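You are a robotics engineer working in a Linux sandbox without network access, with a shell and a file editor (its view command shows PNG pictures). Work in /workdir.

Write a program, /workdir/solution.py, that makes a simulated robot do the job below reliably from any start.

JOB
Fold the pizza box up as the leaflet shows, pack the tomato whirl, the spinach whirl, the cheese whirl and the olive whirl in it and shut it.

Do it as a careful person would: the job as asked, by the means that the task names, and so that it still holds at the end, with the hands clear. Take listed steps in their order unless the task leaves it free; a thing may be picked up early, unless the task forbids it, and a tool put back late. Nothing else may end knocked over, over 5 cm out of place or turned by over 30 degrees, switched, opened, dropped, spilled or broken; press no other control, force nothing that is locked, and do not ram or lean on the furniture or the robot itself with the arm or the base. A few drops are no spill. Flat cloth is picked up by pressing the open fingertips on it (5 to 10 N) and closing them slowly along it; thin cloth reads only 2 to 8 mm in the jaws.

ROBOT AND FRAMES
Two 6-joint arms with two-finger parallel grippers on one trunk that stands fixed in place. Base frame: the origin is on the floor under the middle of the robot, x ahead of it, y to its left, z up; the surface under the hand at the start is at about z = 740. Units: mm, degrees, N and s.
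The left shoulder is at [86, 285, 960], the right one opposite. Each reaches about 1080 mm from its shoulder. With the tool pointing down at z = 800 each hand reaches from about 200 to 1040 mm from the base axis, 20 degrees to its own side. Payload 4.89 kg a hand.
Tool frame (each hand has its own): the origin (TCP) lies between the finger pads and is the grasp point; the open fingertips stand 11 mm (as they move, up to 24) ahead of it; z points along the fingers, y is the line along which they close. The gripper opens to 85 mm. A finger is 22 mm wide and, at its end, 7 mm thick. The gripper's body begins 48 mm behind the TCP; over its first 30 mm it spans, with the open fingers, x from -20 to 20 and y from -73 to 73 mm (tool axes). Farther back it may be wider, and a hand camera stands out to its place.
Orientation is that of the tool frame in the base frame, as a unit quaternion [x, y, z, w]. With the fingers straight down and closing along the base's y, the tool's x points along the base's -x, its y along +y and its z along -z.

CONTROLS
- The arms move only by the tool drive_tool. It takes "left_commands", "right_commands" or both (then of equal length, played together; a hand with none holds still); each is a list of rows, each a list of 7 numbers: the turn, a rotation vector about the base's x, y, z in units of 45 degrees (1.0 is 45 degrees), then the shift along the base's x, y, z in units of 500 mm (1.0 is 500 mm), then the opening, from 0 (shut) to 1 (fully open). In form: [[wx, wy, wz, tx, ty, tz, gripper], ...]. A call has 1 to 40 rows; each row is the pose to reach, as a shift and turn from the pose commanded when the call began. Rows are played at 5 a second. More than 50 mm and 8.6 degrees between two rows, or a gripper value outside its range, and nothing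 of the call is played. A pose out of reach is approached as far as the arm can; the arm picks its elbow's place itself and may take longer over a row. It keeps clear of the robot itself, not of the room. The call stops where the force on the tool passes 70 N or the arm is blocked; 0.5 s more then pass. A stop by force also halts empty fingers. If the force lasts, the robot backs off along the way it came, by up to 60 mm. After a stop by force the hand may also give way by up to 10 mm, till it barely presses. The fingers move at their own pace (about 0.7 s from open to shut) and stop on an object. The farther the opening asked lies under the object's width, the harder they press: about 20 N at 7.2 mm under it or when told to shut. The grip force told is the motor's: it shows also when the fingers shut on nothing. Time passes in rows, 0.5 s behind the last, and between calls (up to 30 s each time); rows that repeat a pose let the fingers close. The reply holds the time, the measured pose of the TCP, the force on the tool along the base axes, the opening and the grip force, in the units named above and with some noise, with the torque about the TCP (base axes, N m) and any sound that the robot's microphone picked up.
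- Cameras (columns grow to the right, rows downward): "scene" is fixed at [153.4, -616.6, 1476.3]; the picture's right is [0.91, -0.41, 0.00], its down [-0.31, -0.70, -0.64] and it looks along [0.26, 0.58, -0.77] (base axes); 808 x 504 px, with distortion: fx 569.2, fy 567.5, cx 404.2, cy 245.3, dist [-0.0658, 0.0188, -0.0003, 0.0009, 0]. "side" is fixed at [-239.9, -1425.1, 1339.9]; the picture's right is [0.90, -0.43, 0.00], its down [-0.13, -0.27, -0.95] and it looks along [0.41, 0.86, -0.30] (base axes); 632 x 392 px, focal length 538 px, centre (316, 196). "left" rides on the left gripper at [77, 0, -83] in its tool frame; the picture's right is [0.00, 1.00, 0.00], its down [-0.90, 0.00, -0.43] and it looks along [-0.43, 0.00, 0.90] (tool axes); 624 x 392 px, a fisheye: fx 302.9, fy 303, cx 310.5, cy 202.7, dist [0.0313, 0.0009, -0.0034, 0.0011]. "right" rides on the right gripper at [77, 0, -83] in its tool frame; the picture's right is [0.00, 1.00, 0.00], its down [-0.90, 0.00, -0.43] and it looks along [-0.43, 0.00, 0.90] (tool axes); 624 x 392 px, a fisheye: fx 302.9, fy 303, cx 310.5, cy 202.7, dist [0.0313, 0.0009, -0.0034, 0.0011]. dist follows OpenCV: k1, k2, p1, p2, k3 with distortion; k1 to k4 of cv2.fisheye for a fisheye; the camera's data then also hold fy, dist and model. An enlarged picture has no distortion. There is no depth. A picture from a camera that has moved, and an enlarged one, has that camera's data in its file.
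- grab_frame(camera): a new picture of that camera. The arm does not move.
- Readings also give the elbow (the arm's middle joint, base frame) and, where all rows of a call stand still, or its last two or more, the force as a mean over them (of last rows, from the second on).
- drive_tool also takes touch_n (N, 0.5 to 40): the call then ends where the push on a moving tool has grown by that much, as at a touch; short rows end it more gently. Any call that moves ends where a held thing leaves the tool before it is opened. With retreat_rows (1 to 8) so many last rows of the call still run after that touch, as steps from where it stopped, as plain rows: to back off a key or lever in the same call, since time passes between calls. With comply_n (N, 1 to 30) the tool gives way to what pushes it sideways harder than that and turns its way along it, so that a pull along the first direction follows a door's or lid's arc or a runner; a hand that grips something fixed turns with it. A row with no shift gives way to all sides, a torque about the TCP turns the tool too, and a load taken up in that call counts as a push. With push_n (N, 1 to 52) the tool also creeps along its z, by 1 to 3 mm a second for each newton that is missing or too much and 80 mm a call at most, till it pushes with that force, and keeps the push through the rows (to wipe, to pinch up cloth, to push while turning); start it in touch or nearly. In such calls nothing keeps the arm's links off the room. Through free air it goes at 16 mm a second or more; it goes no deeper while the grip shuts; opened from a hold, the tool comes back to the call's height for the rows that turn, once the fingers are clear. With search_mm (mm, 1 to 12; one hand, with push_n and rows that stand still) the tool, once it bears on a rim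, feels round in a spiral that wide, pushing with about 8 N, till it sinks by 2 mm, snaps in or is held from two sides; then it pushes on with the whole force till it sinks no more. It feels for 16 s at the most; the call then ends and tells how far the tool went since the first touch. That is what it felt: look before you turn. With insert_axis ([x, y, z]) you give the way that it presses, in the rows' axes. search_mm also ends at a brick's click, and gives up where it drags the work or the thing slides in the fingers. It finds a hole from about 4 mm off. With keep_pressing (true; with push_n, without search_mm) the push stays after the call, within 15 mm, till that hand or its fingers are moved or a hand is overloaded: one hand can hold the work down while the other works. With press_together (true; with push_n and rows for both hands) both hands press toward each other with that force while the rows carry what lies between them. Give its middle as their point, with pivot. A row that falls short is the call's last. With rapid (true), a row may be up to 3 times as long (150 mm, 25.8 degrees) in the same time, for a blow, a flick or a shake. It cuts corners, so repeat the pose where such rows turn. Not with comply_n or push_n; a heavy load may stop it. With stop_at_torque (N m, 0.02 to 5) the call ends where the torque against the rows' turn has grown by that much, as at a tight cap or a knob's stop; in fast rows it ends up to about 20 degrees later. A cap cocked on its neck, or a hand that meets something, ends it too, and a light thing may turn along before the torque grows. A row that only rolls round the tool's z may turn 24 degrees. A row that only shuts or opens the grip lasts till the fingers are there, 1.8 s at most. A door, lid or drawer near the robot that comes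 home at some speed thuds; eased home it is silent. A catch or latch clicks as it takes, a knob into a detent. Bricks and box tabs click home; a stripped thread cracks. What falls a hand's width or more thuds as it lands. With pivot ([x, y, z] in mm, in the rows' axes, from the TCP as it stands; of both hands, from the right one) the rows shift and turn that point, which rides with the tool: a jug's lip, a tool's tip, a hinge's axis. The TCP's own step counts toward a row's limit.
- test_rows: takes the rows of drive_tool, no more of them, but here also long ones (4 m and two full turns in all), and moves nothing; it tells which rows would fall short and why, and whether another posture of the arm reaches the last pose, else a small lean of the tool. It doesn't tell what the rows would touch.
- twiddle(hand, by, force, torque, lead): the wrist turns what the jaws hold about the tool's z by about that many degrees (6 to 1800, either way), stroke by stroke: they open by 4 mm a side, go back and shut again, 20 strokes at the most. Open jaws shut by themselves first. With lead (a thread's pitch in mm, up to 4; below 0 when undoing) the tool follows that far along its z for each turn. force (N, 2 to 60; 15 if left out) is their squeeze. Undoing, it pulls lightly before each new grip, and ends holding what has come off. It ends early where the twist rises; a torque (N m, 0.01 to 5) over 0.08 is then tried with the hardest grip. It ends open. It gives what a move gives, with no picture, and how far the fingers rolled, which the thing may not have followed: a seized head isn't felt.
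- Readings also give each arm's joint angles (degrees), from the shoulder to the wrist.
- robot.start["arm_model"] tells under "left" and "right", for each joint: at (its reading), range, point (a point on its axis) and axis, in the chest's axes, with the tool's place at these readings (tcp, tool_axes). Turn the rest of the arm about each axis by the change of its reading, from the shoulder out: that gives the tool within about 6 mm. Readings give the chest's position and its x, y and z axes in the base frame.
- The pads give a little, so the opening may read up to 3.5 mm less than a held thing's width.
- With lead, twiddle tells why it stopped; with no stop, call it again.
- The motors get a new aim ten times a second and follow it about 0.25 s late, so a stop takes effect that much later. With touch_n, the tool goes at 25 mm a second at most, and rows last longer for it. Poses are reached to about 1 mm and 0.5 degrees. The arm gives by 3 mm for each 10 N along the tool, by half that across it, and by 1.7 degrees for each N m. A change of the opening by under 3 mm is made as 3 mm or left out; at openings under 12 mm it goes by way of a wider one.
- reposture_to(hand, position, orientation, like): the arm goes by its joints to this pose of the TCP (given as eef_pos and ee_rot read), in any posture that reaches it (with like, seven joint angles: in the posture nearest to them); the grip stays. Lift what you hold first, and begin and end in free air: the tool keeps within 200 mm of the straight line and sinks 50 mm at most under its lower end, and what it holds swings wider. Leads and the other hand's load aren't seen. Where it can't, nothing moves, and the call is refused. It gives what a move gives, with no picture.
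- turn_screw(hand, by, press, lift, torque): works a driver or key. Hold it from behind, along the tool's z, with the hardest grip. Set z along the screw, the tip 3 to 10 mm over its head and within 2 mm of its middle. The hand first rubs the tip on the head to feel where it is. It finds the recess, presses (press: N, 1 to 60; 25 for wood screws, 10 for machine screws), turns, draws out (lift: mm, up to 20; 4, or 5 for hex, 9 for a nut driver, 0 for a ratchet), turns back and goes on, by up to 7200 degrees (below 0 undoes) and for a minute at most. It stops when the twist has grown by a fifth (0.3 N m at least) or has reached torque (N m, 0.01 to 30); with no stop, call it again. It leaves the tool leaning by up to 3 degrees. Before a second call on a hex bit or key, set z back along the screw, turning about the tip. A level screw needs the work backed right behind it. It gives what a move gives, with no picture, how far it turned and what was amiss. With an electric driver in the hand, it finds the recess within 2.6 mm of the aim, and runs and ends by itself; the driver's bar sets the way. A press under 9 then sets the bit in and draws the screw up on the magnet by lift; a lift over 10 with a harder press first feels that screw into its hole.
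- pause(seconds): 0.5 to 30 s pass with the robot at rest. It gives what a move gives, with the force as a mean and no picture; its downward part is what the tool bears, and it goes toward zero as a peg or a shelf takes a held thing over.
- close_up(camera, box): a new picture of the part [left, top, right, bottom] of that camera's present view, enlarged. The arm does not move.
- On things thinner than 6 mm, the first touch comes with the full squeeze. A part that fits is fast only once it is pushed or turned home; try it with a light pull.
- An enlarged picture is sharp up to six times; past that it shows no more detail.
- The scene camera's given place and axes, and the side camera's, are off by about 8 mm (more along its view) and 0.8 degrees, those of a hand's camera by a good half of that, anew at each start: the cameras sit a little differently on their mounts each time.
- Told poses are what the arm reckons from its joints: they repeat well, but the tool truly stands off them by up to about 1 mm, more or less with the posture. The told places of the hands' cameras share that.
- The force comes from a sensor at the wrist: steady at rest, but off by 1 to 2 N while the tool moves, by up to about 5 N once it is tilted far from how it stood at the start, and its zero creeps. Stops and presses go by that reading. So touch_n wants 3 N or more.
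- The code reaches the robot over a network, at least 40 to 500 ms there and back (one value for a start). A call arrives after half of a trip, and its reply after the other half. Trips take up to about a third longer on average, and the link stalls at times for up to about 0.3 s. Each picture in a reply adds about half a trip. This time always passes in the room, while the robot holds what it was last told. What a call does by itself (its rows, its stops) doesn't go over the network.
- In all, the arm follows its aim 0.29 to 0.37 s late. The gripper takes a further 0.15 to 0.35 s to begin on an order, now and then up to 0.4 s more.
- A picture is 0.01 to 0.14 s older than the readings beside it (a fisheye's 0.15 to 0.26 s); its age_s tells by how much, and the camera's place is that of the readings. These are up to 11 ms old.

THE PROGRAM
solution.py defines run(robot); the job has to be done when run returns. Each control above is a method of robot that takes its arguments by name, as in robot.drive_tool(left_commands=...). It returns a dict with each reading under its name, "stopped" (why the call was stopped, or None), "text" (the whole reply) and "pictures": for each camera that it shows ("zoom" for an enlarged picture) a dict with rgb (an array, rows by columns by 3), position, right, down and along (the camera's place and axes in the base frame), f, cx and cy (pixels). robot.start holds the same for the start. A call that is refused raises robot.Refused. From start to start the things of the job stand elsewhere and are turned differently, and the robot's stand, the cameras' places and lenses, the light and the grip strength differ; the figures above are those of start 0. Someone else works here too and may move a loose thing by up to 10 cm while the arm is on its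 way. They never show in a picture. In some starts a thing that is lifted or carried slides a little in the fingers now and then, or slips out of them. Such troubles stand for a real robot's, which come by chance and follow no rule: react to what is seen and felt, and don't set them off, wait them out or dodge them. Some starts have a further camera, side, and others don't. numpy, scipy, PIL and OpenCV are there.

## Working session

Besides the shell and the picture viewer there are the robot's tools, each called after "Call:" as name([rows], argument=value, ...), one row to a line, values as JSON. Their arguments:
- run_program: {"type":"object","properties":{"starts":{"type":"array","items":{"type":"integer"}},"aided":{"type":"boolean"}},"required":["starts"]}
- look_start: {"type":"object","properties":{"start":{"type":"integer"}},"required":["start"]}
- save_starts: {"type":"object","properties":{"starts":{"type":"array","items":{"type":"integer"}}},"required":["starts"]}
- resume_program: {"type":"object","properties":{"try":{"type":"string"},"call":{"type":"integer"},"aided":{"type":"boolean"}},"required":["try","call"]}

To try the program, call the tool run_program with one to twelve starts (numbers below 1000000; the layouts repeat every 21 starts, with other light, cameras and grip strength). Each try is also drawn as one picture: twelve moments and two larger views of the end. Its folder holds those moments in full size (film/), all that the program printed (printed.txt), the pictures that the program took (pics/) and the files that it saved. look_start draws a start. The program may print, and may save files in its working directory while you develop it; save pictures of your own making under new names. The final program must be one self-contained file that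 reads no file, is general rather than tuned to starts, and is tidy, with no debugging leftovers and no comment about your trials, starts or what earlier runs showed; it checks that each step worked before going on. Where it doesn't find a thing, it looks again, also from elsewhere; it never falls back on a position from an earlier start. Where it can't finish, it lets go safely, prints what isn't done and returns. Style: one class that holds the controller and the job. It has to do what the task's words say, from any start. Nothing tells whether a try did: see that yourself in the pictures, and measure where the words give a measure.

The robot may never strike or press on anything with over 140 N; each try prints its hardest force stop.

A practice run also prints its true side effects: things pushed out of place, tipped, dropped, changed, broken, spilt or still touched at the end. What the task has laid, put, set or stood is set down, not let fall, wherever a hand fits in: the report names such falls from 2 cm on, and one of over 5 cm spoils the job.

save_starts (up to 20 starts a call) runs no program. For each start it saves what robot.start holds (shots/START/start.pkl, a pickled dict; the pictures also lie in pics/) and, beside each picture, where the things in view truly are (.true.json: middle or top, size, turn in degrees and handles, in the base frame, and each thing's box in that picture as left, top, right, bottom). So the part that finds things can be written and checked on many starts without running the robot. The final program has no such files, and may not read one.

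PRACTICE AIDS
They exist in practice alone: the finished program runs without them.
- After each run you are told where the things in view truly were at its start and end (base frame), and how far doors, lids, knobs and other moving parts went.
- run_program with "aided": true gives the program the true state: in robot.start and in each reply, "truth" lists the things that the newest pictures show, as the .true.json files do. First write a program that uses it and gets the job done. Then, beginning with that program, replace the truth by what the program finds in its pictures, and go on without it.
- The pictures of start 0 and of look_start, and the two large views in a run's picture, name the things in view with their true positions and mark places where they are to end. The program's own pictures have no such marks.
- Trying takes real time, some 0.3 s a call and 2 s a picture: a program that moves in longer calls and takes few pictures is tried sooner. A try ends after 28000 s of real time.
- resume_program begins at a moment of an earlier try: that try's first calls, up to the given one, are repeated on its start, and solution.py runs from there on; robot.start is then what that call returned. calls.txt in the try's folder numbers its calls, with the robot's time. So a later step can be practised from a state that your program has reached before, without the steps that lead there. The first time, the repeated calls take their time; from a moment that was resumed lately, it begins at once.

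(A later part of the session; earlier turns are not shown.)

Call:
run_program(starts=[645,630,631,632,637,640,641,642,643,644,646,647], aided=false)

```text
start 645: the program ran to its end; ended at 784 s after 326 calls; force stops 0; side effects: none; picture: runs/066_start645/film.png
truly, at the start (base frame, mm): pizza box middle [842.0, -36.0, 741.0], turned 178.0 degrees; tomato whirl middle [840.0, 342.0, 761.0], turned 32.0 degrees; pizza box inside top [842.0, -37.0, 743.0], turned 178.0 degrees; spinach whirl middle [767.0, 296.0, 761.0], turned 102.0 degrees; cheese whirl middle [888.0, 266.0, 761.0], turned 172.0 degrees; olive whirl middle [815.0, 220.0, 761.0], turned -118.0 degrees; pizza box right back ear middle [733.0, -142.0, 741.0], turned to 0.0 degrees (shut 90.0, open 0.0); pizza box right side middle [736.0, -32.0, 741.0], turned to 0.0 degrees (shut 90.0, open 0.0); pizza box right lid wing middle [739.0, -252.0, 741.0], turned to 0.0 degrees (shut 90.0, open 0.0); pizza box right front ear middle [740.0, 80.0, 741.0], turned to -0.0 degrees (shut 90.0, open 0.0); cooling board middle [828.0, 281.0, 745.0], turned 32.0 degrees; pizza box back wall middle [838.0, -146.0, 741.0], turned to -0.0 degrees (shut 90.0, open 0.0); pizza box lid middle [834.0, -252.0, 741.0], turned to 0.0 degrees (shut 90.0, open 0.0)
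truly, at the end (base frame, mm): pizza box middle [755.0, -63.0, 741.0], turned -175.0 degrees; tomato whirl middle [791.0, -88.0, 754.0], turned -15.0 degrees; pizza box inside top [756.0, -65.0, 743.0], turned -175.0 degrees; spinach whirl middle [726.0, -99.0, 754.0], turned 57.0 degrees; cheese whirl middle [787.0, -28.0, 754.0], turned 126.0 degrees; olive whirl middle [719.0, -33.0, 754.0], turned -163.0 degrees; pizza box right back ear middle [708.0, -148.0, 766.0], turned to 96.5 degrees (shut 90.0, open 0.0)
truly, parts that move: pizza box right back ear turns from 90 (shut) to 0 (open) degrees: 0 at the start, -28.1 to 164.6 on the way, 96.5 at the end; pizza box right side turns from 90 (shut) to 0 (open) degrees: 0 at the start, 0 to 146.8 on the way, 89.7 at the end; pizza box right lid wing turns from 90 (shut) to 0 (open) degrees: 0 at the start, -0.3 to 105.4 on the way, 87.8 at the end; pizza box right front ear turns from 90 (shut) to 0 (open) degrees: -0 at the start, -28.1 to 147.1 on the way, 89.6 at the end; pizza box back wall turns from 90 (shut) to 0 (open) degrees: -0 at the start, -0.5 to 90.7 on the way, 90.7 at the end; pizza box lid turns from 90 (shut) to 0 (open) degrees: 0 at the start, -4 to 91.6 on the way, 91.6 at the end; pizza box front wall turns from 90 (shut) to 0 (open) degrees: -0 at the start, -0.1 to 90.6 on the way, 89.4 at the end; pizza box wall top turns from 90 (shut) to 0 (open) degrees: -0 at the start, -0 to 96.5 on the way, 90.1 at the end
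The box is folded, packed and shut.

start 630: the program ran to its end; ended at 783 s after 342 calls; force stops 0; side effects: none; picture: runs/066_start630/film.png
truly, at the start (base frame, mm): pizza box middle [422.0, -52.0, 741.0], turned 170.0 degrees; tomato whirl middle [551.0, 178.0, 761.0], turned -112.0 degrees; pizza box inside top [422.0, -54.0, 743.0], turned 170.0 degrees; spinach whirl middle [583.0, 257.0, 761.0], turned -42.0 degrees; cheese whirl middle [468.0, 211.0, 761.0], turned 28.0 degrees; olive whirl middle [500.0, 291.0, 761.0], turned 98.0 degrees; pizza box left side middle [526.0, -71.0, 741.0], turned to 0.0 degrees (shut 90.0, open 0.0); pizza box left back ear middle [506.0, -180.0, 741.0], turned to 0.0 degrees (shut 90.0, open 0.0); pizza box back wall middle [402.0, -161.0, 741.0], turned to -0.0 degrees (shut 90.0, open 0.0); box leaflet middle [753.0, 11.0, 873.0], turned -91.0 degrees; pizza box left front ear middle [546.0, 39.0, 741.0], turned to -0.0 degrees (shut 90.0, open 0.0); pizza box left lid wing middle [477.0, -285.0, 741.0], turned to 0.0 degrees (shut 90.0, open 0.0); pizza box lid middle [383.0, -265.0, 741.0], turned to -0.0 degrees (shut 90.0, open 0.0); pizza box front wall middle [442.0, 57.0, 741.0], turned to -0.0 degrees (shut 90.0, open 0.0); pizza box wall top middle [447.0, 83.0, 741.0], turned to -0.0 degrees (shut 90.0, open 0.0); pizza box right side middle [318.0, -33.0, 741.0], turned to 0.0 degrees (shut 90.0, open 0.0)
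truly, at the end (base frame, mm): pizza box middle [414.0, -64.0, 741.0], turned 170.0 degrees; tomato whirl middle [442.0, -102.0, 754.0], turned -175.0 degrees; pizza box inside top [414.0, -66.0, 743.0], turned 170.0 degrees; spinach whirl middle [376.0, -93.0, 754.0], turned -85.0 degrees; cheese whirl middle [454.0, -38.0, 754.0], turned -12.0 degrees; olive whirl middle [386.0, -26.0, 754.0], turned 50.0 degrees; cooling board middle [525.0, 234.0, 745.0], turned -112.0 degrees; pizza box back wall middle [400.0, -149.0, 766.0], turned to 90.6 degrees (shut 90.0, open 0.0); pizza box left back ear middle [455.0, -152.0, 766.0], turned to 98.1 degrees (shut 90.0, open 0.0); pizza box right back ear middle [347.0, -135.0, 766.0], turned to 94.9 degrees (shut 90.0, open 0.0); pizza box lid middle [414.0, -69.0, 786.0], turned to 91.7 degrees (shut 90.0, open 0.0); pizza box left lid wing middle [491.0, -79.0, 767.0], turned to 87.8 degrees (shut 90.0, open 0.0); pizza box left side middle [495.0, -78.0, 766.0], turned to 89.8 degrees (shut 90.0, open 0.0); pizza box right lid wing middle [337.0, -53.0, 767.0], turned to 87.8 degrees (shut 90.0, open 0.0); pizza box wall top middle [428.0, 18.0, 790.0], turned to 89.7 degrees (shut 90.0, open 0.0); pizza box right side middle [334.0, -51.0, 766.0], turned to 89.6 degrees (shut 90.0, open 0.0)
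truly, parts that move: pizza box left side turns from 90 (shut) to 0 (open) degrees: 0 at the start, 0 to 146.5 on the way, 89.8 at the end; pizza box left back ear turns from 90 (shut) to 0 (open) degrees: 0 at the start, -27.9 to 167.1 on the way, 98.1 at the end; pizza box back wall turns from 90 (shut) to 0 (open) degrees: -0 at the start, -0.6 to 90.7 on the way, 90.6 at the end; pizza box left front ear turns from 90 (shut) to 0 (open) degrees: -0 at the start, -27.9 to 144.6 on the way, 89.6 at the end; pizza box left lid wing turns from 90 (shut) to 0 (open) degrees: 0 at the start, 0 to 101.9 on the way, 87.8 at the end; pizza box lid turns from 90 (shut) to 0 (open) degrees: -0 at the start, -4.4 to 91.7 on the way, 91.7 at the end; pizza box front wall turns from 90 (shut) to 0 (open) degrees: -0 at the start, -0.1 to 90.6 on the way, 89.4 at the end; pizza box wall top turns from 90 (shut) to 0 (open) degrees: -0 at the start, -0.1 to 90.1 on the way, 89.7 at the end
The box is folded, packed and shut.

start 631: the program ran to its end; ended at 801 s after 349 calls; force stops 0; side effects: none; picture: runs/066_start631/film.png
truly, at the start (base frame, mm): pizza box middle [536.0, -57.0, 741.0], turned -174.0 degrees; tomato whirl middle [639.0, 231.0, 761.0], turned -93.0 degrees; pizza box inside top [536.0, -59.0, 743.0], turned -174.0 degrees; spinach whirl middle [643.0, 317.0, 761.0], turned -23.0 degrees; cheese whirl middle [549.0, 236.0, 761.0], turned 47.0 degrees; olive whirl middle [553.0, 322.0, 761.0], turned 117.0 degrees; box leaflet middle [815.0, -86.0, 873.0], turned -79.0 degrees; pizza box left side middle [641.0, -46.0, 741.0], turned to 0.0 degrees (shut 90.0, open 0.0); pizza box left back ear middle [653.0, -155.0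, 741.0], turned to 0.0 degrees (shut 90.0, open 0.0); pizza box left front ear middle [629.0, 66.0, 741.0], turned to -0.0 degrees (shut 90.0, open 0.0); pizza box back wall middle [548.0, -167.0, 741.0], turned to -0.0 degrees (shut 90.0, open 0.0); pizza box front wall middle [524.0, 53.0, 741.0], turned to -0.0 degrees (shut 90.0, open 0.0); pizza box wall top middle [521.0, 80.0, 741.0], turned to -0.0 degrees (shut 90.0, open 0.0); pizza box left lid wing middle [655.0, -265.0, 741.0], turned to 0.0 degrees (shut 90.0, open 0.0); pizza box right side middle [431.0, -69.0, 741.0], turned to 0.0 degrees (shut 90.0, open 0.0); pizza box inner wall middle [518.0, 107.0, 741.0], turned to 0.0 degrees (shut 90.0, open 0.0)
truly, at the end (base frame, mm): pizza box middle [406.0, -57.0, 741.0], turned 171.0 degrees; tomato whirl middle [434.0, -94.0, 754.0], turned -158.0 degrees; pizza box inside top [406.0, -58.0, 743.0], turned 171.0 degrees; spinach whirl middle [369.0, -86.0, 754.0], turned -68.0 degrees; cheese whirl middle [444.0, -29.0, 754.0], turned -39.0 degrees; olive whirl middle [379.0, -19.0, 754.0], turned 73.0 degrees; pizza box left back ear middle [448.0, -145.0, 766.0], turned to 93.8 degrees (shut 90.0, open 0.0); pizza box back wall middle [393.0, -142.0, 766.0], turned to 90.6 degrees (shut 90.0, open 0.0); cooling board middle [596.0, 277.0, 745.0], turned -93.0 degrees; pizza box right back ear middle [339.0, -127.0, 766.0], turned to 96.3 degrees (shut 90.0, open 0.0); pizza box lid middle [405.0, -61.0, 786.0], turned to 91.7 degrees (shut 90.0, open 0.0); pizza box left lid wing middle [482.0, -71.0, 767.0], turned to 87.8 degrees (shut 90.0, open 0.0); pizza box left side middle [487.0, -69.0, 766.0], turned to 89.6 degrees (shut 90.0, open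 0.0); pizza box wall top middle [419.0, 26.0, 790.0], turned to 89.7 degrees (shut 90.0, open 0.0); pizza box right lid wing middle [329.0, -47.0, 767.0], turned to 87.8 degrees (shut 90.0, open 0.0); pizza box front wall middle [419.0, 29.0, 766.0], turned to 89.4 degrees (shut 90.0, open 0.0)
truly, parts that move: pizza box left side turns from 90 (shut) to 0 (open) degrees: 0 at the start, 0 to 145.9 on the way, 89.6 at the end; pizza box left back ear turns from 90 (shut) to 0 (open) degrees: 0 at the start, -27.1 to 160.2 on the way, 93.8 at the end; pizza box left front ear turns from 90 (shut) to 0 (open) degrees: -0 at the start, -27.1 to 147.7 on the way, 89.6 at the end; pizza box back wall turns from 90 (shut) to 0 (open) degrees: -0 at the start, -1.4 to 90.7 on the way, 90.6 at the end; pizza box front wall turns from 90 (shut) to 0 (open) degrees: -0 at the start, -0 to 90.6 on the way, 89.4 at the end; pizza box wall top turns from 90 (shut) to 0 (open) degrees: -0 at the start, -0 to 93.9 on the way, 89.7 at the end; pizza box left lid wing turns from 90 (shut) to 0 (open) degrees: 0 at the start, 0 to 100.4 on the way, 87.8 at the end; pizza box right side turns from 90 (shut) to 0 (open) degrees: 0 at the start, 0 to 147 on the way, 89.7 at the end
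The box is folded, packed and shut.

start 632: the program ran to its end; ended at 779 s after 353 calls; force stops 0; side effects: none; picture: runs/066_start632/film.png
truly, at the start (base frame, mm): pizza box middle [733.0, 12.0, 741.0], turned -168.0 degrees; tomato whirl middle [816.0, 434.0, 761.0], turned 30.0 degrees; pizza box inside top [733.0, 10.0, 743.0], turned -168.0 degrees; spinach whirl middle [741.0, 391.0, 761.0], turned 100.0 degrees; cheese whirl middle [861.0, 355.0, 761.0], turned 170.0 degrees; olive whirl middle [786.0, 313.0, 761.0], turned -120.0 degrees; pizza box right side middle [630.0, -10.0, 741.0], turned to 0.0 degrees (shut 90.0, open 0.0); pizza box right back ear middle [653.0, -118.0, 741.0], turned to 0.0 degrees (shut 90.0, open 0.0); pizza box right front ear middle [606.0, 100.0, 741.0], turned to -0.0 degrees (shut 90.0, open 0.0); pizza box back wall middle [756.0, -96.0, 741.0], turned to -0.0 degrees (shut 90.0, open 0.0); pizza box front wall middle [710.0, 120.0, 741.0], turned to -0.0 degrees (shut 90.0, open 0.0); pizza box wall top middle [704.0, 147.0, 741.0], turned to -0.0 degrees (shut 90.0, open 0.0); pizza box right lid wing middle [686.0, -223.0, 741.0], turned to 0.0 degrees (shut 90.0, open 0.0); pizza box inner wall middle [698.0, 173.0, 741.0], turned to 0.0 degrees (shut 90.0, open 0.0); pizza box lid middle [779.0, -199.0, 741.0], turned to 0.0 degrees (shut 90.0, open 0.0); pizza box left side middle [836.0, 34.0, 741.0], turned to 0.0 degrees (shut 90.0, open 0.0)
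truly, at the end (base frame, mm): pizza box middle [675.0, 17.0, 741.0], turned -175.0 degrees; tomato whirl middle [713.0, -14.0, 754.0], turned -16.0 degrees; pizza box inside top [676.0, 15.0, 743.0], turned -175.0 degrees; spinach whirl middle [646.0, -17.0, 754.0], turned 54.0 degrees; cheese whirl middle [706.0, 52.0, 754.0], turned 125.0 degrees; olive whirl middle [641.0, 45.0, 754.0], turned -166.0 degrees; pizza box right front ear middle [616.0, 96.0, 766.0], turned to 89.6 degrees (shut 90.0, open 0.0); pizza box wall top middle [669.0, 100.0, 790.0], turned to 90.1 degrees (shut 90.0, open 0.0); pizza box right back ear middle [627.0, -67.0, 766.0], turned to 97.1 degrees (shut 90.0, open 0.0); pizza box front wall middle [668.0, 103.0, 766.0], turned to 89.4 degrees (shut 90.0, open 0.0); pizza box inner wall middle [669.0, 96.0, 766.0], turned to 89.1 degrees (shut 90.0, open 0.0); pizza box lid flap middle [669.0, 92.0, 763.0], turned to 91.0 degrees (shut 90.0, open 0.0)
truly, parts that move: pizza box right side turns from 90 (shut) to 0 (open) degrees: 0 at the start, 0 to 146.7 on the way, 89.7 at the end; pizza box right back ear turns from 90 (shut) to 0 (open) degrees: 0 at the start, -27.9 to 166 on the way, 97.1 at the end; pizza box right front ear turns from 90 (shut) to 0 (open) degrees: -0 at the start, -27.9 to 147.1 on the way, 89.6 at the end; pizza box back wall turns from 90 (shut) to 0 (open) degrees: -0 at the start, -1.3 to 90.7 on the way, 90.7 at the end; pizza box front wall turns from 90 (shut) to 0 (open) degrees: -0 at the start, -0.1 to 90.6 on the way, 89.4 at the end; pizza box wall top turns from 90 (shut) to 0 (open) degrees: -0 at the start, -0 to 92.3 on the way, 90.1 at the end; pizza box right lid wing turns from 90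 (shut) to 0 (open) degrees: 0 at the start, -0.1 to 103.2 on the way, 87.8 at the end; pizza box inner wall turns from 90 (shut) to 0 (open) degrees: 0 at the start, 0 to 108.5 on the way, 89.1 at the end
far wing: the right hand does not feel what it should
The box is folded, packed and shut.

start 637: the program ran to its end; ended at 597 s after 239 calls; force stops 0; side effects: none; picture: runs/066_start637/film.png
truly, at the start (base frame, mm): pizza box middle [703.0, -395.0, 741.0], turned 155.0 degrees; tomato whirl middle [935.0, -159.0, 761.0], turned -77.0 degrees; pizza box inside top [702.0, -396.0, 743.0], turned 155.0 degrees; spinach whirl middle [915.0, -75.0, 761.0], turned -7.0 degrees; cheese whirl middle [847.0, -180.0, 761.0], turned 63.0 degrees; olive whirl middle [827.0, -96.0, 761.0], turned 133.0 degrees; pizza box right back ear middle [560.0, -449.0, 741.0], turned to 0.0 degrees (shut 90.0, open 0.0); pizza box right side middle [607.0, -349.0, 741.0], turned to 0.0 degrees (shut 90.0, open 0.0); pizza box back wall middle [655.0, -495.0, 741.0], turned to -0.0 degrees (shut 90.0, open 0.0); pizza box right lid wing middle [522.0, -552.0, 741.0], turned to 0.0 degrees (shut 90.0, open 0.0); pizza box lid middle [610.0, -590.0, 741.0], turned to 0.0 degrees (shut 90.0, open 0.0); pizza box right front ear middle [655.0, -248.0, 741.0], turned to -0.0 degrees (shut 90.0, open 0.0); pizza box left back ear middle [751.0, -539.0, 741.0], turned to 0.0 degrees (shut 90.0, open 0.0); pizza box left side middle [798.0, -440.0, 741.0], turned to 0.0 degrees (shut 90.0, open 0.0); pizza box front wall middle [750.0, -294.0, 741.0], turned to -0.0 degrees (shut 90.0, open 0.0); pizza box left lid wing middle [695.0, -634.0, 741.0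], turned to 0.0 degrees (shut 90.0, open 0.0)
truly, at the end (base frame, mm): pizza box middle [584.0, -295.0, 741.0], turned 143.0 degrees; tomato whirl middle [935.0, -159.0, 761.0], turned -77.0 degrees; pizza box inside top [583.0, -296.0, 743.0], turned 143.0 degrees; spinach whirl middle [915.0, -75.0, 761.0], turned -7.0 degrees; cheese whirl middle [847.0, -180.0, 761.0], turned 63.0 degrees; olive whirl middle [827.0, -96.0, 761.0], turned 133.0 degrees; pizza box right back ear middle [492.0, -327.0, 766.0], turned to 95.4 degrees (shut 90.0, open 0.0); pizza box right lid wing middle [377.0, -414.0, 754.0], turned to 0.3 degrees (shut 90.0, open 0.0); pizza box right side middle [519.0, -246.0, 766.0], turned to 89.2 degrees (shut 90.0, open 0.0); pizza box back wall middle [518.0, -384.0, 744.0], turned to 5.9 degrees (shut 90.0, open 0.0); pizza box lid middle [456.0, -468.0, 754.0], turned to -0.8 degrees (shut 90.0, open 0.0); pizza box left back ear middle [580.0, -392.0, 766.0], turned to 95.4 degrees (shut 90.0, open 0.0); pizza box wall top middle [634.0, -228.0, 790.0], turned to 90.3 degrees (shut 90.0, open 0.0); pizza box left lid wing middle [525.0, -522.0, 769.0], turned to 54.5 degrees (shut 90.0, open 0.0); pizza box right front ear middle [592.0, -197.0, 766.0], turned to 89.6 degrees (shut 90.0, open 0.0); pizza box lid flap middle [396.0, -549.0, 763.0], turned to 1.1 degrees (shut 90.0, open 0.0)
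truly, parts that move: pizza box right back ear turns from 90 (shut) to 0 (open) degrees: 0 at the start, -27.9 to 163.4 on the way, 95.4 at the end; pizza box right side turns from 90 (shut) to 0 (open) degrees: 0 at the start, 0 to 146.7 on the way, 89.2 at the end; pizza box back wall turns from 90 (shut) to 0 (open) degrees: -0 at the start, -1.4 to 84.2 on the way, 5.9 at the end; pizza box right lid wing turns from 90 (shut) to 0 (open) degrees: 0 at the start, 0 to 0.6 on the way, 0.3 at the end; pizza box lid turns from 90 (shut) to 0 (open) degrees: 0 at the start, -5 to 13.2 on the way, -0.8 at the end; pizza box right front ear turns from 90 (shut) to 0 (open) degrees: -0 at the start, -27.9 to 147.7 on the way, 89.6 at the end; pizza box left back ear turns from 90 (shut) to 0 (open) degrees: 0 at the start, -27.7 to 163.4 on the way, 95.4 at the end; pizza box left side turns from 90 (shut) to 0 (open) degrees: 0 at the start, 0 to 146.1 on the way, 89.2 at the end
near wing: it does not stay as it should
Not done: near wing, flap, lid, tomato whirl, spinach whirl, cheese whirl, olive whirl, wings in, lid shut.

start 640: the program ran to its end; ended at 761 s after 339 calls; force stops 0; side effects: none; picture: runs/066_start640/film.png
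truly, at the start (base frame, mm): pizza box middle [784.0, -76.0, 741.0], turned 178.0 degrees; tomato whirl middle [630.0, 301.0, 761.0], turned 76.0 degrees; pizza box inside top [783.0, -78.0, 743.0], turned 178.0 degrees; spinach whirl middle [608.0, 217.0, 761.0], turned 146.0 degrees; cheese whirl middle [717.0, 278.0, 761.0], turned -144.0 degrees; olive whirl middle [695.0, 195.0, 761.0], turned -74.0 degrees; pizza box right back ear middle [675.0, -183.0, 741.0], turned to 0.0 degrees (shut 90.0, open 0.0); pizza box right side middle [678.0, -73.0, 741.0], turned to 0.0 degrees (shut 90.0, open 0.0); cooling board middle [662.0, 248.0, 745.0], turned 76.0 degrees; pizza box right lid wing middle [682.0, -292.0, 741.0], turned to 0.0 degrees (shut 90.0, open 0.0); pizza box right front ear middle [681.0, 40.0, 741.0], turned to -0.0 degrees (shut 90.0, open 0.0); pizza box back wall middle [780.0, -187.0, 741.0], turned to -0.0 degrees (shut 90.0, open 0.0); pizza box lid middle [777.0, -292.0, 741.0], turned to 0.0 degrees (shut 90.0, open 0.0); pizza box front wall middle [787.0, 35.0, 741.0], turned to -0.0 degrees (shut 90.0, open 0.0); pizza box inner wall middle [788.0, 89.0, 741.0], turned to 0.0 degrees (shut 90.0, open 0.0); pizza box wall top middle [787.0, 62.0, 741.0], turned to -0.0 degrees (shut 90.0, open 0.0)
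truly, at the end (base frame, mm): pizza box middle [597.0, -86.0, 741.0], turned -174.0 degrees; tomato whirl middle [634.0, -117.0, 754.0], turned 32.0 degrees; pizza box inside top [597.0, -88.0, 743.0], turned -174.0 degrees; spinach whirl middle [568.0, -124.0, 754.0], turned 100.0 degrees; cheese whirl middle [628.0, -51.0, 754.0], turned 171.0 degrees; olive whirl middle [562.0, -58.0, 754.0], turned -118.0 degrees; pizza box right back ear middle [550.0, -171.0, 766.0], turned to 96.5 degrees (shut 90.0, open 0.0); pizza box back wall middle [606.0, -172.0, 766.0], turned to 90.6 degrees (shut 90.0, open 0.0); pizza box right lid wing middle [520.0, -96.0, 767.0], turned to 87.8 degrees (shut 90.0, open 0.0); pizza box right side middle [516.0, -94.0, 766.0], turned to 89.7 degrees (shut 90.0, open 0.0); cooling board middle [662.0, 248.0, 745.0], turned 76.0 degrees; pizza box lid middle [598.0, -91.0, 786.0], turned to 91.7 degrees (shut 90.0, open 0.0); pizza box left back ear middle [659.0, -161.0, 766.0], turned to 96.4 degrees (shut 90.0, open 0.0); pizza box right front ear middle [537.0, -8.0, 766.0], turned to 89.6 degrees (shut 90.0, open 0.0); pizza box wall top middle [589.0, -3.0, 790.0], turned to 89.9 degrees (shut 90.0, open 0.0); pizza box left lid wing middle [675.0, -81.0, 767.0], turned to 87.8 degrees (shut 90.0, open 0.0)
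truly, parts that move: pizza box right back ear turns from 90 (shut) to 0 (open) degrees: 0 at the start, -27.9 to 164.9 on the way, 96.5 at the end; pizza box right side turns from 90 (shut) to 0 (open) degrees: 0 at the start, 0 to 146.7 on the way, 89.7 at the end; pizza box right lid wing turns from 90 (shut) to 0 (open) degrees: 0 at the start, 0 to 104.1 on the way, 87.8 at the end; pizza box right front ear turns from 90 (shut) to 0 (open) degrees: -0 at the start, -27.9 to 146.8 on the way, 89.6 at the end; pizza box back wall turns from 90 (shut) to 0 (open) degrees: -0 at the start, -0.7 to 90.7 on the way, 90.6 at the end; pizza box lid turns from 90 (shut) to 0 (open) degrees: 0 at the start, -5 to 91.7 on the way, 91.7 at the end; pizza box front wall turns from 90 (shut) to 0 (open) degrees: -0 at the start, -0 to 90.6 on the way, 89.4 at the end; pizza box inner wall turns from 90 (shut) to 0 (open) degrees: 0 at the start, 0 to 106.9 on the way, 89.2 at the end
The box is folded, packed and shut.

start 641: the program ran to its end; ended at 728 s after 345 calls; force stops 0; side effects: none; picture: runs/066_start641/film.png
truly, at the start (base frame, mm): pizza box middle [622.0, -404.0, 741.0], turned 131.0 degrees; tomato whirl middle [823.0, -160.0, 761.0], turned 160.0 degrees; pizza box inside top [621.0, -405.0, 743.0], turned 131.0 degrees; spinach whirl middle [904.0, -190.0, 761.0], turned -130.0 degrees; cheese whirl middle [854.0, -76.0, 761.0], turned -60.0 degrees; olive whirl middle [935.0, -105.0, 761.0], turned 10.0 degrees; pizza box back wall middle [539.0, -477.0, 741.0], turned to -0.0 degrees (shut 90.0, open 0.0); pizza box right back ear middle [470.0, -397.0, 741.0], turned to 0.0 degrees (shut 90.0, open 0.0);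 pizza box right side middle [553.0, -324.0, 741.0], turned to 0.0 degrees (shut 90.0, open 0.0); pizza box left back ear middle [609.0, -556.0, 741.0], turned to 0.0 degrees (shut 90.0, open 0.0); pizza box lid middle [460.0, -547.0, 741.0], turned to 0.0 degrees (shut 90.0, open 0.0); pizza box left side middle [692.0, -483.0, 741.0], turned to 0.0 degrees (shut 90.0, open 0.0); pizza box right lid wing middle [395.0, -477.0, 741.0], turned to 0.0 degrees (shut 90.0, open 0.0); pizza box left lid wing middle [521.0, -620.0, 741.0], turned to 0.0 degrees (shut 90.0, open 0.0); pizza box front wall middle [706.0, -330.0, 741.0], turned to -0.0 degrees (shut 90.0, open 0.0); pizza box right front ear middle [637.0, -250.0, 741.0], turned to -0.0 degrees (shut 90.0, open 0.0)
truly, at the end (base frame, mm): pizza box middle [572.0, -306.0, 741.0], turned 143.0 degrees; tomato whirl middle [579.0, -352.0, 754.0], turned -154.0 degrees; pizza box inside top [571.0, -307.0, 743.0], turned 143.0 degrees; spinach whirl middle [526.0, -313.0, 754.0], turned -84.0 degrees; cheese whirl middle [619.0, -299.0, 754.0], turned -13.0 degrees; olive whirl middle [565.0, -260.0, 754.0], turned 36.0 degrees; pizza box right back ear middle [479.0, -338.0, 766.0], turned to 94.4 degrees (shut 90.0, open 0.0); pizza box right lid wing middle [509.0, -261.0, 767.0], turned to 87.8 degrees (shut 90.0, open 0.0); pizza box back wall middle [520.0, -375.0, 766.0], turned to 90.3 degrees (shut 90.0, open 0.0); pizza box lid middle [569.0, -310.0, 786.0], turned to 92.0 degrees (shut 90.0, open 0.0); pizza box right side middle [507.0, -257.0, 766.0], turned to 89.6 degrees (shut 90.0, open 0.0); pizza box left back ear middle [567.0, -403.0, 766.0], turned to 95.2 degrees (shut 90.0, open 0.0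); pizza box wall top middle [623.0, -239.0, 790.0], turned to 89.7 degrees (shut 90.0, open 0.0); pizza box right front ear middle [581.0, -208.0, 766.0], turned to 89.6 degrees (shut 90.0, open 0.0); pizza box left lid wing middle [633.0, -355.0, 767.0], turned to 87.8 degrees (shut 90.0, open 0.0); pizza box lid flap middle [618.0, -246.0, 763.0], turned to 90.1 degrees (shut 90.0, open 0.0)
truly, parts that move: pizza box back wall turns from 90 (shut) to 0 (open) degrees: -0 at the start, -0.6 to 90.7 on the way, 90.3 at the end; pizza box right back ear turns from 90 (shut) to 0 (open) degrees: 0 at the start, -27.9 to 162.6 on the way, 94.4 at the end; pizza box right side turns from 90 (shut) to 0 (open) degrees: 0 at the start, 0 to 146.7 on the way, 89.6 at the end; pizza box left back ear turns from 90 (shut) to 0 (open) degrees: 0 at the start, -27.9 to 163.9 on the way, 95.2 at the end; pizza box lid turns from 90 (shut) to 0 (open) degrees: 0 at the start, -3.2 to 92 on the way, 92 at the end; pizza box left side turns from 90 (shut) to 0 (open) degrees: 0 at the start, 0 to 146.6 on the way, 89.6 at the end; pizza box right lid wing turns from 90 (shut) to 0 (open) degrees: 0 at the start, 0 to 108.7 on the way, 87.8 at the end; pizza box left lid wing turns from 90 (shut) to 0 (open) degrees: 0 at the start, 0 to 102.4 on the way, 87.8 at the end
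front wall: the left hand does not feel what it should
The box is folded, packed and shut.

start 642: the program ran to its end; ended at 759 s after 341 calls; force stops 0; side effects: none; picture: runs/066_start642/film.png
truly, at the start (base frame, mm): pizza box middle [721.0, -32.0, 741.0], turned -155.0 degrees; tomato whirl middle [914.0, 277.0, 761.0], turned -67.0 degrees; pizza box inside top [721.0, -34.0, 743.0], turned -155.0 degrees; spinach whirl middle [881.0, 356.0, 761.0], turned 3.0 degrees; cheese whirl middle [831.0, 242.0, 761.0], turned 73.0 degrees; olive whirl middle [798.0, 322.0, 761.0], turned 143.0 degrees; pizza box right side middle [625.0, -77.0, 741.0], turned to 0.0 degrees (shut 90.0, open 0.0); pizza box right back ear middle [672.0, -177.0, 741.0], turned to 0.0 degrees (shut 90.0, open 0.0); pizza box right front ear middle [577.0, 25.0, 741.0], turned to -0.0 degrees (shut 90.0, open 0.0); pizza box back wall middle [768.0, -132.0, 741.0], turned to -0.0 degrees (shut 90.0, open 0.0); pizza box front wall middle [674.0, 68.0, 741.0], turned to -0.0 degrees (shut 90.0, open 0.0); pizza box wall top middle [662.0, 93.0, 741.0], turned to -0.0 degrees (shut 90.0, open 0.0); pizza box right lid wing middle [727.0, -271.0, 741.0], turned to 0.0 degrees (shut 90.0, open 0.0); pizza box left side middle [816.0, 13.0, 741.0], turned to 0.0 degrees (shut 90.0, open 0.0); pizza box inner wall middle [650.0, 117.0, 741.0], turned to 0.0 degrees (shut 90.0, open 0.0); pizza box lid middle [813.0, -228.0, 741.0], turned to 0.0 degrees (shut 90.0, open 0.0)
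truly, at the end (base frame, mm): pizza box middle [695.0, -27.0, 741.0], turned -176.0 degrees; tomato whirl middle [729.0, -58.0, 754.0], turned -114.0 degrees; pizza box inside top [695.0, -29.0, 743.0], turned -176.0 degrees; spinach whirl middle [664.0, -63.0, 754.0], turned -43.0 degrees; cheese whirl middle [726.0, 10.0, 754.0], turned 27.0 degrees; olive whirl middle [660.0, 4.0, 754.0], turned 97.0 degrees; pizza box right back ear middle [647.0, -111.0, 766.0], turned to 96.1 degrees (shut 90.0, open 0.0); pizza box right front ear middle [636.0, 52.0, 766.0], turned to 89.6 degrees (shut 90.0, open 0.0); pizza box right lid wing middle [618.0, -35.0, 767.0], turned to 87.8 degrees (shut 90.0, open 0.0); pizza box right side middle [614.0, -33.0, 766.0], turned to 89.7 degrees (shut 90.0, open 0.0); pizza box back wall middle [702.0, -113.0, 766.0], turned to 90.6 degrees (shut 90.0, open 0.0)
truly, parts that move: pizza box right side turns from 90 (shut) to 0 (open) degrees: 0 at the start, 0 to 146.7 on the way, 89.7 at the end; pizza box right back ear turns from 90 (shut) to 0 (open) degrees: 0 at the start, -27.9 to 164.4 on the way, 96.1 at the end; pizza box right front ear turns from 90 (shut) to 0 (open) degrees: -0 at the start, -27.9 to 147.4 on the way, 89.6 at the end; pizza box back wall turns from 90 (shut) to 0 (open) degrees: -0 at the start, -0.7 to 90.7 on the way, 90.6 at the end; pizza box front wall turns from 90 (shut) to 0 (open) degrees: -0 at the start, -0.1 to 90.6 on the way, 89.4 at the end; pizza box wall top turns from 90 (shut) to 0 (open) degrees: -0 at the start, -0.1 to 96.5 on the way, 89.7 at the end; pizza box right lid wing turns from 90 (shut) to 0 (open) degrees: 0 at the start, 0 to 103.3 on the way, 87.8 at the end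; pizza box left side turns from 90 (shut) to 0 (open) degrees: 0 at the start, 0 to 145.5 on the way, 89.6 at the end
The box is folded, packed and shut.

start 643: the program ran to its end; ended at 717 s after 345 calls; force stops 0; side effects: none; picture: runs/066_start643/film.png
truly, at the start (base frame, mm): pizza box middle [784.0, 66.0, 741.0], turned -178.0 degrees; tomato whirl middle [792.0, 393.0, 761.0], turned -64.0 degrees; pizza box inside top [784.0, 65.0, 743.0], turned -178.0 degrees; spinach whirl middle [754.0, 470.0, 761.0], turned 6.0 degrees; cheese whirl middle [712.0, 353.0, 761.0], turned 76.0 degrees; olive whirl middle [673.0, 430.0, 761.0], turned 146.0 degrees; pizza box right back ear middle [681.0, -47.0, 741.0], turned to 0.0 degrees (shut 90.0, open 0.0); pizza box right side middle [678.0, 63.0, 741.0], turned to 0.0 degrees (shut 90.0, open 0.0); pizza box right lid wing middle [695.0, -156.0, 741.0], turned to 0.0 degrees (shut 90.0, open 0.0); pizza box back wall middle [787.0, -44.0, 741.0], turned to -0.0 degrees (shut 90.0, open 0.0); pizza box right front ear middle [675.0, 176.0, 741.0], turned to -0.0 degrees (shut 90.0, open 0.0); pizza box lid middle [790.0, -150.0, 741.0], turned to 0.0 degrees (shut 90.0, open 0.0); cooling board middle [733.0, 411.0, 745.0], turned -64.0 degrees; pizza box front wall middle [780.0, 177.0, 741.0], turned to -0.0 degrees (shut 90.0, open 0.0); pizza box lid flap middle [793.0, -251.0, 741.0], turned to 0.0 degrees (shut 90.0, open 0.0); pizza box wall top middle [779.0, 205.0, 741.0], turned to -0.0 degrees (shut 90.0, open 0.0)
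truly, at the end (base frame, mm): pizza box middle [690.0, 67.0, 741.0], turned -176.0 degrees; tomato whirl middle [728.0, 30.0, 754.0], turned -110.0 degrees; pizza box inside top [690.0, 65.0, 743.0], turned -176.0 degrees; spinach whirl middle [659.0, 30.0, 754.0], turned -38.0 degrees; cheese whirl middle [708.0, 80.0, 754.0], turned -66.0 degrees; olive whirl middle [673.0, 430.0, 761.0], turned 146.0 degrees; pizza box right lid wing middle [616.0, -106.0, 846.0], turned to 59.7 degrees (shut 90.0, open 0.0); pizza box lid flap middle [706.0, -148.0, 908.0], turned to 90.3 degrees (shut 90.0, open 0.0); pizza box right front ear middle [631.0, 146.0, 766.0], turned to 89.6 degrees (shut 90.0, open 0.0); pizza box wall top middle [684.0, 150.0, 790.0], turned to 89.8 degrees (shut 90.0, open 0.0); pizza box lid middle [703.0, -110.0, 834.0], turned to 11.1 degrees (shut 90.0, open 0.0); pizza box front wall middle [684.0, 153.0, 766.0], turned to 89.4 degrees (shut 90.0, open 0.0); pizza box inner wall middle [684.0, 146.0, 766.0], turned to 89.3 degrees (shut 90.0, open 0.0); pizza box right side middle [608.0, 61.0, 766.0], turned to 89.2 degrees (shut 90.0, open 0.0); cooling board middle [733.0, 411.0, 745.0], turned -64.0 degrees
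truly, parts that move: pizza box right back ear turns from 90 (shut) to 0 (open) degrees: 0 at the start, -27.9 to 162.7 on the way, 95 at the end; pizza box right side turns from 90 (shut) to 0 (open) degrees: 0 at the start, 0 to 146.6 on the way, 89.2 at the end; pizza box right lid wing turns from 90 (shut) to 0 (open) degrees: 0 at the start, 0 to 104.8 on the way, 59.7 at the end; pizza box back wall turns from 90 (shut) to 0 (open) degrees: -0 at the start, -1 to 83.2 on the way, 38.5 at the end; pizza box right front ear turns from 90 (shut) to 0 (open) degrees: -0 at the start, -27.9 to 145.2 on the way, 89.6 at the end; pizza box lid turns from 90 (shut) to 0 (open) degrees: 0 at the start, -5 to 20.9 on the way, 11.1 at the end; pizza box front wall turns from 90 (shut) to 0 (open) degrees: -0 at the start, -0.1 to 90.6 on the way, 89.4 at the end; pizza box lid flap turns from 90 (shut) to 0 (open) degrees: 0 at the start, 0 to 153.4 on the way, 90.3 at the end
far wing: the right hand does not feel what it should
cheese whirl: it does not stay in the fingers
cheese whirl: not to be seen: cheese whirl
Not done: cheese whirl, olive whirl, wings in, lid shut.

start 644: the program ran to its end; ended at 736 s after 357 calls; force stops 0; side effects: none; picture: runs/066_start644/film.png
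truly, at the start (base frame, mm): pizza box middle [681.0, -12.0, 741.0], turned 151.0 degrees; tomato whirl middle [730.0, 374.0, 761.0], turned 27.0 degrees; pizza box inside top [680.0, -13.0, 743.0], turned 151.0 degrees; spinach whirl middle [654.0, 335.0, 761.0], turned 97.0 degrees; cheese whirl middle [771.0, 293.0, 761.0], turned 167.0 degrees; olive whirl middle [694.0, 255.0, 761.0], turned -123.0 degrees; pizza box back wall middle [627.0, -109.0, 741.0], turned to -0.0 degrees (shut 90.0, open 0.0); pizza box left back ear middle [720.0, -159.0, 741.0], turned to 0.0 degrees (shut 90.0, open 0.0); pizza box left side middle [773.0, -63.0, 741.0], turned to 0.0 degrees (shut 90.0, open 0.0); pizza box right back ear middle [535.0, -57.0, 741.0], turned to 0.0 degrees (shut 90.0, open 0.0); pizza box right side middle [588.0, 39.0, 741.0], turned to 0.0 degrees (shut 90.0, open 0.0); pizza box lid middle [576.0, -201.0, 741.0], turned to 0.0 degrees (shut 90.0, open 0.0); pizza box front wall middle [734.0, 85.0, 741.0], turned to -0.0 degrees (shut 90.0, open 0.0); pizza box left lid wing middle [658.0, -250.0, 741.0], turned to 0.0 degrees (shut 90.0, open 0.0); pizza box right lid wing middle [491.0, -157.0, 741.0], turned to 0.0 degrees (shut 90.0, open 0.0); pizza box left front ear middle [827.0, 35.0, 741.0], turned to -0.0 degrees (shut 90.0, open 0.0)
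truly, at the end (base frame, mm): pizza box middle [599.0, -26.0, 741.0], turned -178.0 degrees; tomato whirl middle [633.0, -59.0, 754.0], turned 37.0 degrees; pizza box inside top [599.0, -28.0, 743.0], turned -178.0 degrees; spinach whirl middle [568.0, -63.0, 754.0], turned 53.0 degrees; cheese whirl middle [632.0, 8.0, 754.0], turned 122.0 degrees; olive whirl middle [566.0, 4.0, 754.0], turned -174.0 degrees; pizza box right back ear middle [548.0, -110.0, 766.0], turned to 93.4 degrees (shut 90.0, open 0.0); pizza box back wall middle [603.0, -113.0, 766.0], turned to 90.4 degrees (shut 90.0, open 0.0); pizza box right front ear middle [543.0, 55.0, 766.0], turned to 89.6 degrees (shut 90.0, open 0.0); pizza box wall top middle [596.0, 57.0, 790.0], turned to 90.3 degrees (shut 90.0, open 0.0); cooling board middle [712.0, 314.0, 745.0], turned 27.0 degrees; pizza box right lid wing middle [522.0, -32.0, 767.0], turned to 87.8 degrees (shut 90.0, open 0.0); pizza box right side middle [518.0, -30.0, 766.0], turned to 89.6 degrees (shut 90.0, open 0.0); pizza box front wall middle [596.0, 61.0, 766.0], turned to 89.4 degrees (shut 90.0, open 0.0); pizza box inner wall middle [596.0, 53.0, 766.0], turned to 88.8 degrees (shut 90.0, open 0.0); pizza box left back ear middle [658.0, -104.0, 766.0], turned to 95.7 degrees (shut 90.0, open 0.0)
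truly, parts that move: pizza box back wall turns from 90 (shut) to 0 (open) degrees: -0 at the start, -1.4 to 90.7 on the way, 90.4 at the end; pizza box left back ear turns from 90 (shut) to 0 (open) degrees: 0 at the start, -26.1 to 164.4 on the way, 95.7 at the end; pizza box left side turns from 90 (shut) to 0 (open) degrees: 0 at the start, 0 to 145.6 on the way, 89.7 at the end; pizza box right back ear turns from 90 (shut) to 0 (open) degrees: 0 at the start, -31.4 to 160.3 on the way, 93.4 at the end; pizza box right side turns from 90 (shut) to 0 (open) degrees: 0 at the start, 0 to 147.6 on the way, 89.6 at the end; pizza box lid turns from 90 (shut) to 0 (open) degrees: 0 at the start, -3.7 to 91.9 on the way, 91.9 at the end; pizza box front wall turns from 90 (shut) to 0 (open) degrees: -0 at the start, -0.1 to 90.6 on the way, 89.4 at the end; pizza box left lid wing turns from 90 (shut) to 0 (open) degrees: 0 at the start, 0 to 101.1 on the way, 87.8 at the end
tomato whirl: stopped in row 9 (left hand): the force on the tool changed by as much as was asked; the commanded pose now lies on the row's line, as far along as the tool got
The box is folded, packed and shut.

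start 646: the program ran to its end; ended at 743 s after 326 calls; force stops 0; side effects: none; picture: runs/066_start646/film.png
truly, at the start (base frame, mm): pizza box middle [759.0, 5.0, 741.0], turned -175.0 degrees; tomato whirl middle [810.0, 313.0, 761.0], turned -172.0 degrees; pizza box inside top [759.0, 3.0, 743.0], turned -175.0 degrees; spinach whirl middle [895.0, 325.0, 761.0], turned -102.0 degrees; cheese whirl middle [798.0, 402.0, 761.0], turned -32.0 degrees; olive whirl middle [883.0, 414.0, 761.0], turned 38.0 degrees; pizza box right side middle [654.0, -4.0, 741.0], turned to 0.0 degrees (shut 90.0, open 0.0); pizza box right back ear middle [663.0, -113.0, 741.0], turned to 0.0 degrees (shut 90.0, open 0.0); pizza box right front ear middle [645.0, 108.0, 741.0], turned to -0.0 degrees (shut 90.0, open 0.0); pizza box right lid wing middle [681.0, -221.0, 741.0], turned to 0.0 degrees (shut 90.0, open 0.0); pizza box back wall middle [768.0, -105.0, 741.0], turned to -0.0 degrees (shut 90.0, open 0.0); pizza box front wall middle [750.0, 115.0, 741.0], turned to -0.0 degrees (shut 90.0, open 0.0); pizza box wall top middle [748.0, 143.0, 741.0], turned to -0.0 degrees (shut 90.0, open 0.0); pizza box lid middle [776.0, -211.0, 741.0], turned to 0.0 degrees (shut 90.0, open 0.0); pizza box inner wall middle [746.0, 170.0, 741.0], turned to 0.0 degrees (shut 90.0, open 0.0); pizza box left side middle [864.0, 14.0, 741.0], turned to 0.0 degrees (shut 90.0, open 0.0)
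truly, at the end (base frame, mm): pizza box middle [685.0, 7.0, 741.0], turned -174.0 degrees; tomato whirl middle [724.0, -22.0, 754.0], turned 124.0 degrees; pizza box inside top [686.0, 5.0, 743.0], turned -174.0 degrees; spinach whirl middle [657.0, -29.0, 754.0], turned -146.0 degrees; cheese whirl middle [716.0, 44.0, 754.0], turned -96.0 degrees; olive whirl middle [650.0, 39.0, 754.0], turned -24.0 degrees; pizza box right front ear middle [625.0, 85.0, 766.0], turned to 89.6 degrees (shut 90.0, open 0.0); pizza box right back ear middle [639.0, -80.0, 766.0], turned to 92.9 degrees (shut 90.0, open 0.0); pizza box wall top middle [677.0, 90.0, 790.0], turned to 89.8 degrees (shut 90.0, open 0.0); pizza box front wall middle [677.0, 93.0, 766.0], turned to 89.4 degrees (shut 90.0, open 0.0); pizza box inner wall middle [678.0, 86.0, 766.0], turned to 89.3 degrees (shut 90.0, open 0.0); pizza box lid flap middle [678.0, 82.0, 763.0], turned to 91.0 degrees (shut 90.0, open 0.0)
truly, parts that move: pizza box right side turns from 90 (shut) to 0 (open) degrees: 0 at the start, 0 to 146.8 on the way, 89.5 at the end; pizza box right back ear turns from 90 (shut) to 0 (open) degrees: 0 at the start, -28.1 to 159.3 on the way, 92.9 at the end; pizza box right front ear turns from 90 (shut) to 0 (open) degrees: -0 at the start, -28.1 to 142.2 on the way, 89.6 at the end; pizza box right lid wing turns from 90 (shut) to 0 (open) degrees: 0 at the start, -0.2 to 108.1 on the way, 87.8 at the end; pizza box back wall turns from 90 (shut) to 0 (open) degrees: -0 at the start, -0.9 to 90.6 on the way, 90.5 at the end; pizza box front wall turns from 90 (shut) to 0 (open) degrees: -0 at the start, -0.1 to 90.6 on the way, 89.4 at the end; pizza box wall top turns from 90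 (shut) to 0 (open) degrees: -0 at the start, -0 to 96.5 on the way, 89.8 at the end; pizza box lid turns from 90 (shut) to 0 (open) degrees: 0 at the start, -4.1 to 91.8 on the way, 91.8 at the end
The box is folded, packed and shut.

start 647: the program ran to its end; ended at 741 s after 330 calls; force stops 0; side effects: none; picture: runs/066_start647/film.png
truly, at the start (base frame, mm): pizza box middle [837.0, -73.0, 741.0], turned 138.0 degrees; tomato whirl middle [753.0, 244.0, 761.0], turned -2.0 degrees; pizza box inside top [836.0, -74.0, 743.0], turned 138.0 degrees; spinach whirl middle [667.0, 246.0, 761.0], turned 68.0 degrees; cheese whirl middle [751.0, 154.0, 761.0], turned 138.0 degrees; olive whirl middle [665.0, 156.0, 761.0], turned -152.0 degrees; pizza box right lid wing middle [620.0, -172.0, 741.0], turned to 0.0 degrees (shut 90.0, open 0.0); pizza box lid middle [693.0, -234.0, 741.0], turned to 0.0 degrees (shut 90.0, open 0.0); pizza box back wall middle [763.0, -156.0, 741.0], turned to -0.0 degrees (shut 90.0, open 0.0); pizza box right back ear middle [685.0, -85.0, 741.0], turned to 0.0 degrees (shut 90.0, open 0.0); pizza box lid flap middle [625.0, -309.0, 741.0], turned to 0.0 degrees (shut 90.0, open 0.0); pizza box left lid wing middle [762.0, -300.0, 741.0], turned to 0.0 degrees (shut 90.0, open 0.0); cooling board middle [709.0, 200.0, 745.0], turned -2.0 degrees; pizza box left back ear middle [842.0, -226.0, 741.0], turned to 0.0 degrees (shut 90.0, open 0.0); pizza box right side middle [759.0, -2.0, 741.0], turned to 0.0 degrees (shut 90.0, open 0.0); pizza box left side middle [916.0, -144.0, 741.0], turned to 0.0 degrees (shut 90.0, open 0.0)
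truly, at the end (base frame, mm): pizza box middle [645.0, -129.0, 741.0], turned -179.0 degrees; tomato whirl middle [680.0, -160.0, 754.0], turned -48.0 degrees; pizza box inside top [645.0, -130.0, 743.0], turned -179.0 degrees; spinach whirl middle [614.0, -162.0, 754.0], turned 23.0 degrees; cheese whirl middle [679.0, -96.0, 754.0], turned 91.0 degrees; olive whirl middle [613.0, -98.0, 754.0], turned 162.0 degrees; pizza box right back ear middle [592.0, -211.0, 766.0], turned to 94.0 degrees (shut 90.0, open 0.0); pizza box right lid wing middle [567.0, -132.0, 767.0], turned to 87.8 degrees (shut 90.0, open 0.0); pizza box right side middle [563.0, -130.0, 766.0], turned to 89.6 degrees (shut 90.0, open 0.0); pizza box back wall middle [647.0, -215.0, 766.0], turned to 90.6 degrees (shut 90.0, open 0.0); pizza box lid middle [645.0, -133.0, 786.0], turned to 91.7 degrees (shut 90.0, open 0.0); pizza box left back ear middle [702.0, -208.0, 766.0], turned to 95.4 degrees (shut 90.0, open 0.0); pizza box right front ear middle [591.0, -46.0, 766.0], turned to 89.6 degrees (shut 90.0, open 0.0); cooling board middle [709.0, 200.0, 745.0], turned -2.0 degrees; pizza box wall top middle [643.0, -45.0, 790.0], turned to 89.9 degrees (shut 90.0, open 0.0); pizza box lid flap middle [644.0, -53.0, 763.0], turned to 91.2 degrees (shut 90.0, open 0.0)
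truly, parts that move: pizza box right lid wing turns from 90 (shut) to 0 (open) degrees: 0 at the start, 0 to 103 on the way, 87.8 at the end; pizza box lid turns from 90 (shut) to 0 (open) degrees: 0 at the start, -3.2 to 91.7 on the way, 91.7 at the end; pizza box back wall turns from 90 (shut) to 0 (open) degrees: -0 at the start, -0.6 to 90.7 on the way, 90.6 at the end; pizza box right back ear turns from 90 (shut) to 0 (open) degrees: 0 at the start, -27.9 to 161 on the way, 94 at the end; pizza box lid flap turns from 90 (shut) to 0 (open) degrees: 0 at the start, 0 to 155.1 on the way, 91.2 at the end; pizza box left lid wing turns from 90 (shut) to 0 (open) degrees: 0 at the start, 0 to 101.9 on the way, 87.8 at the end; pizza box left back ear turns from 90 (shut) to 0 (open) degrees: 0 at the start, -27.2 to 163.2 on the way, 95.4 at the end; pizza box right side turns from 90 (shut) to 0 (open) degrees: 0 at the start, 0 to 146.7 on the way, 89.6 at the end
The box is folded, packed and shut.
```

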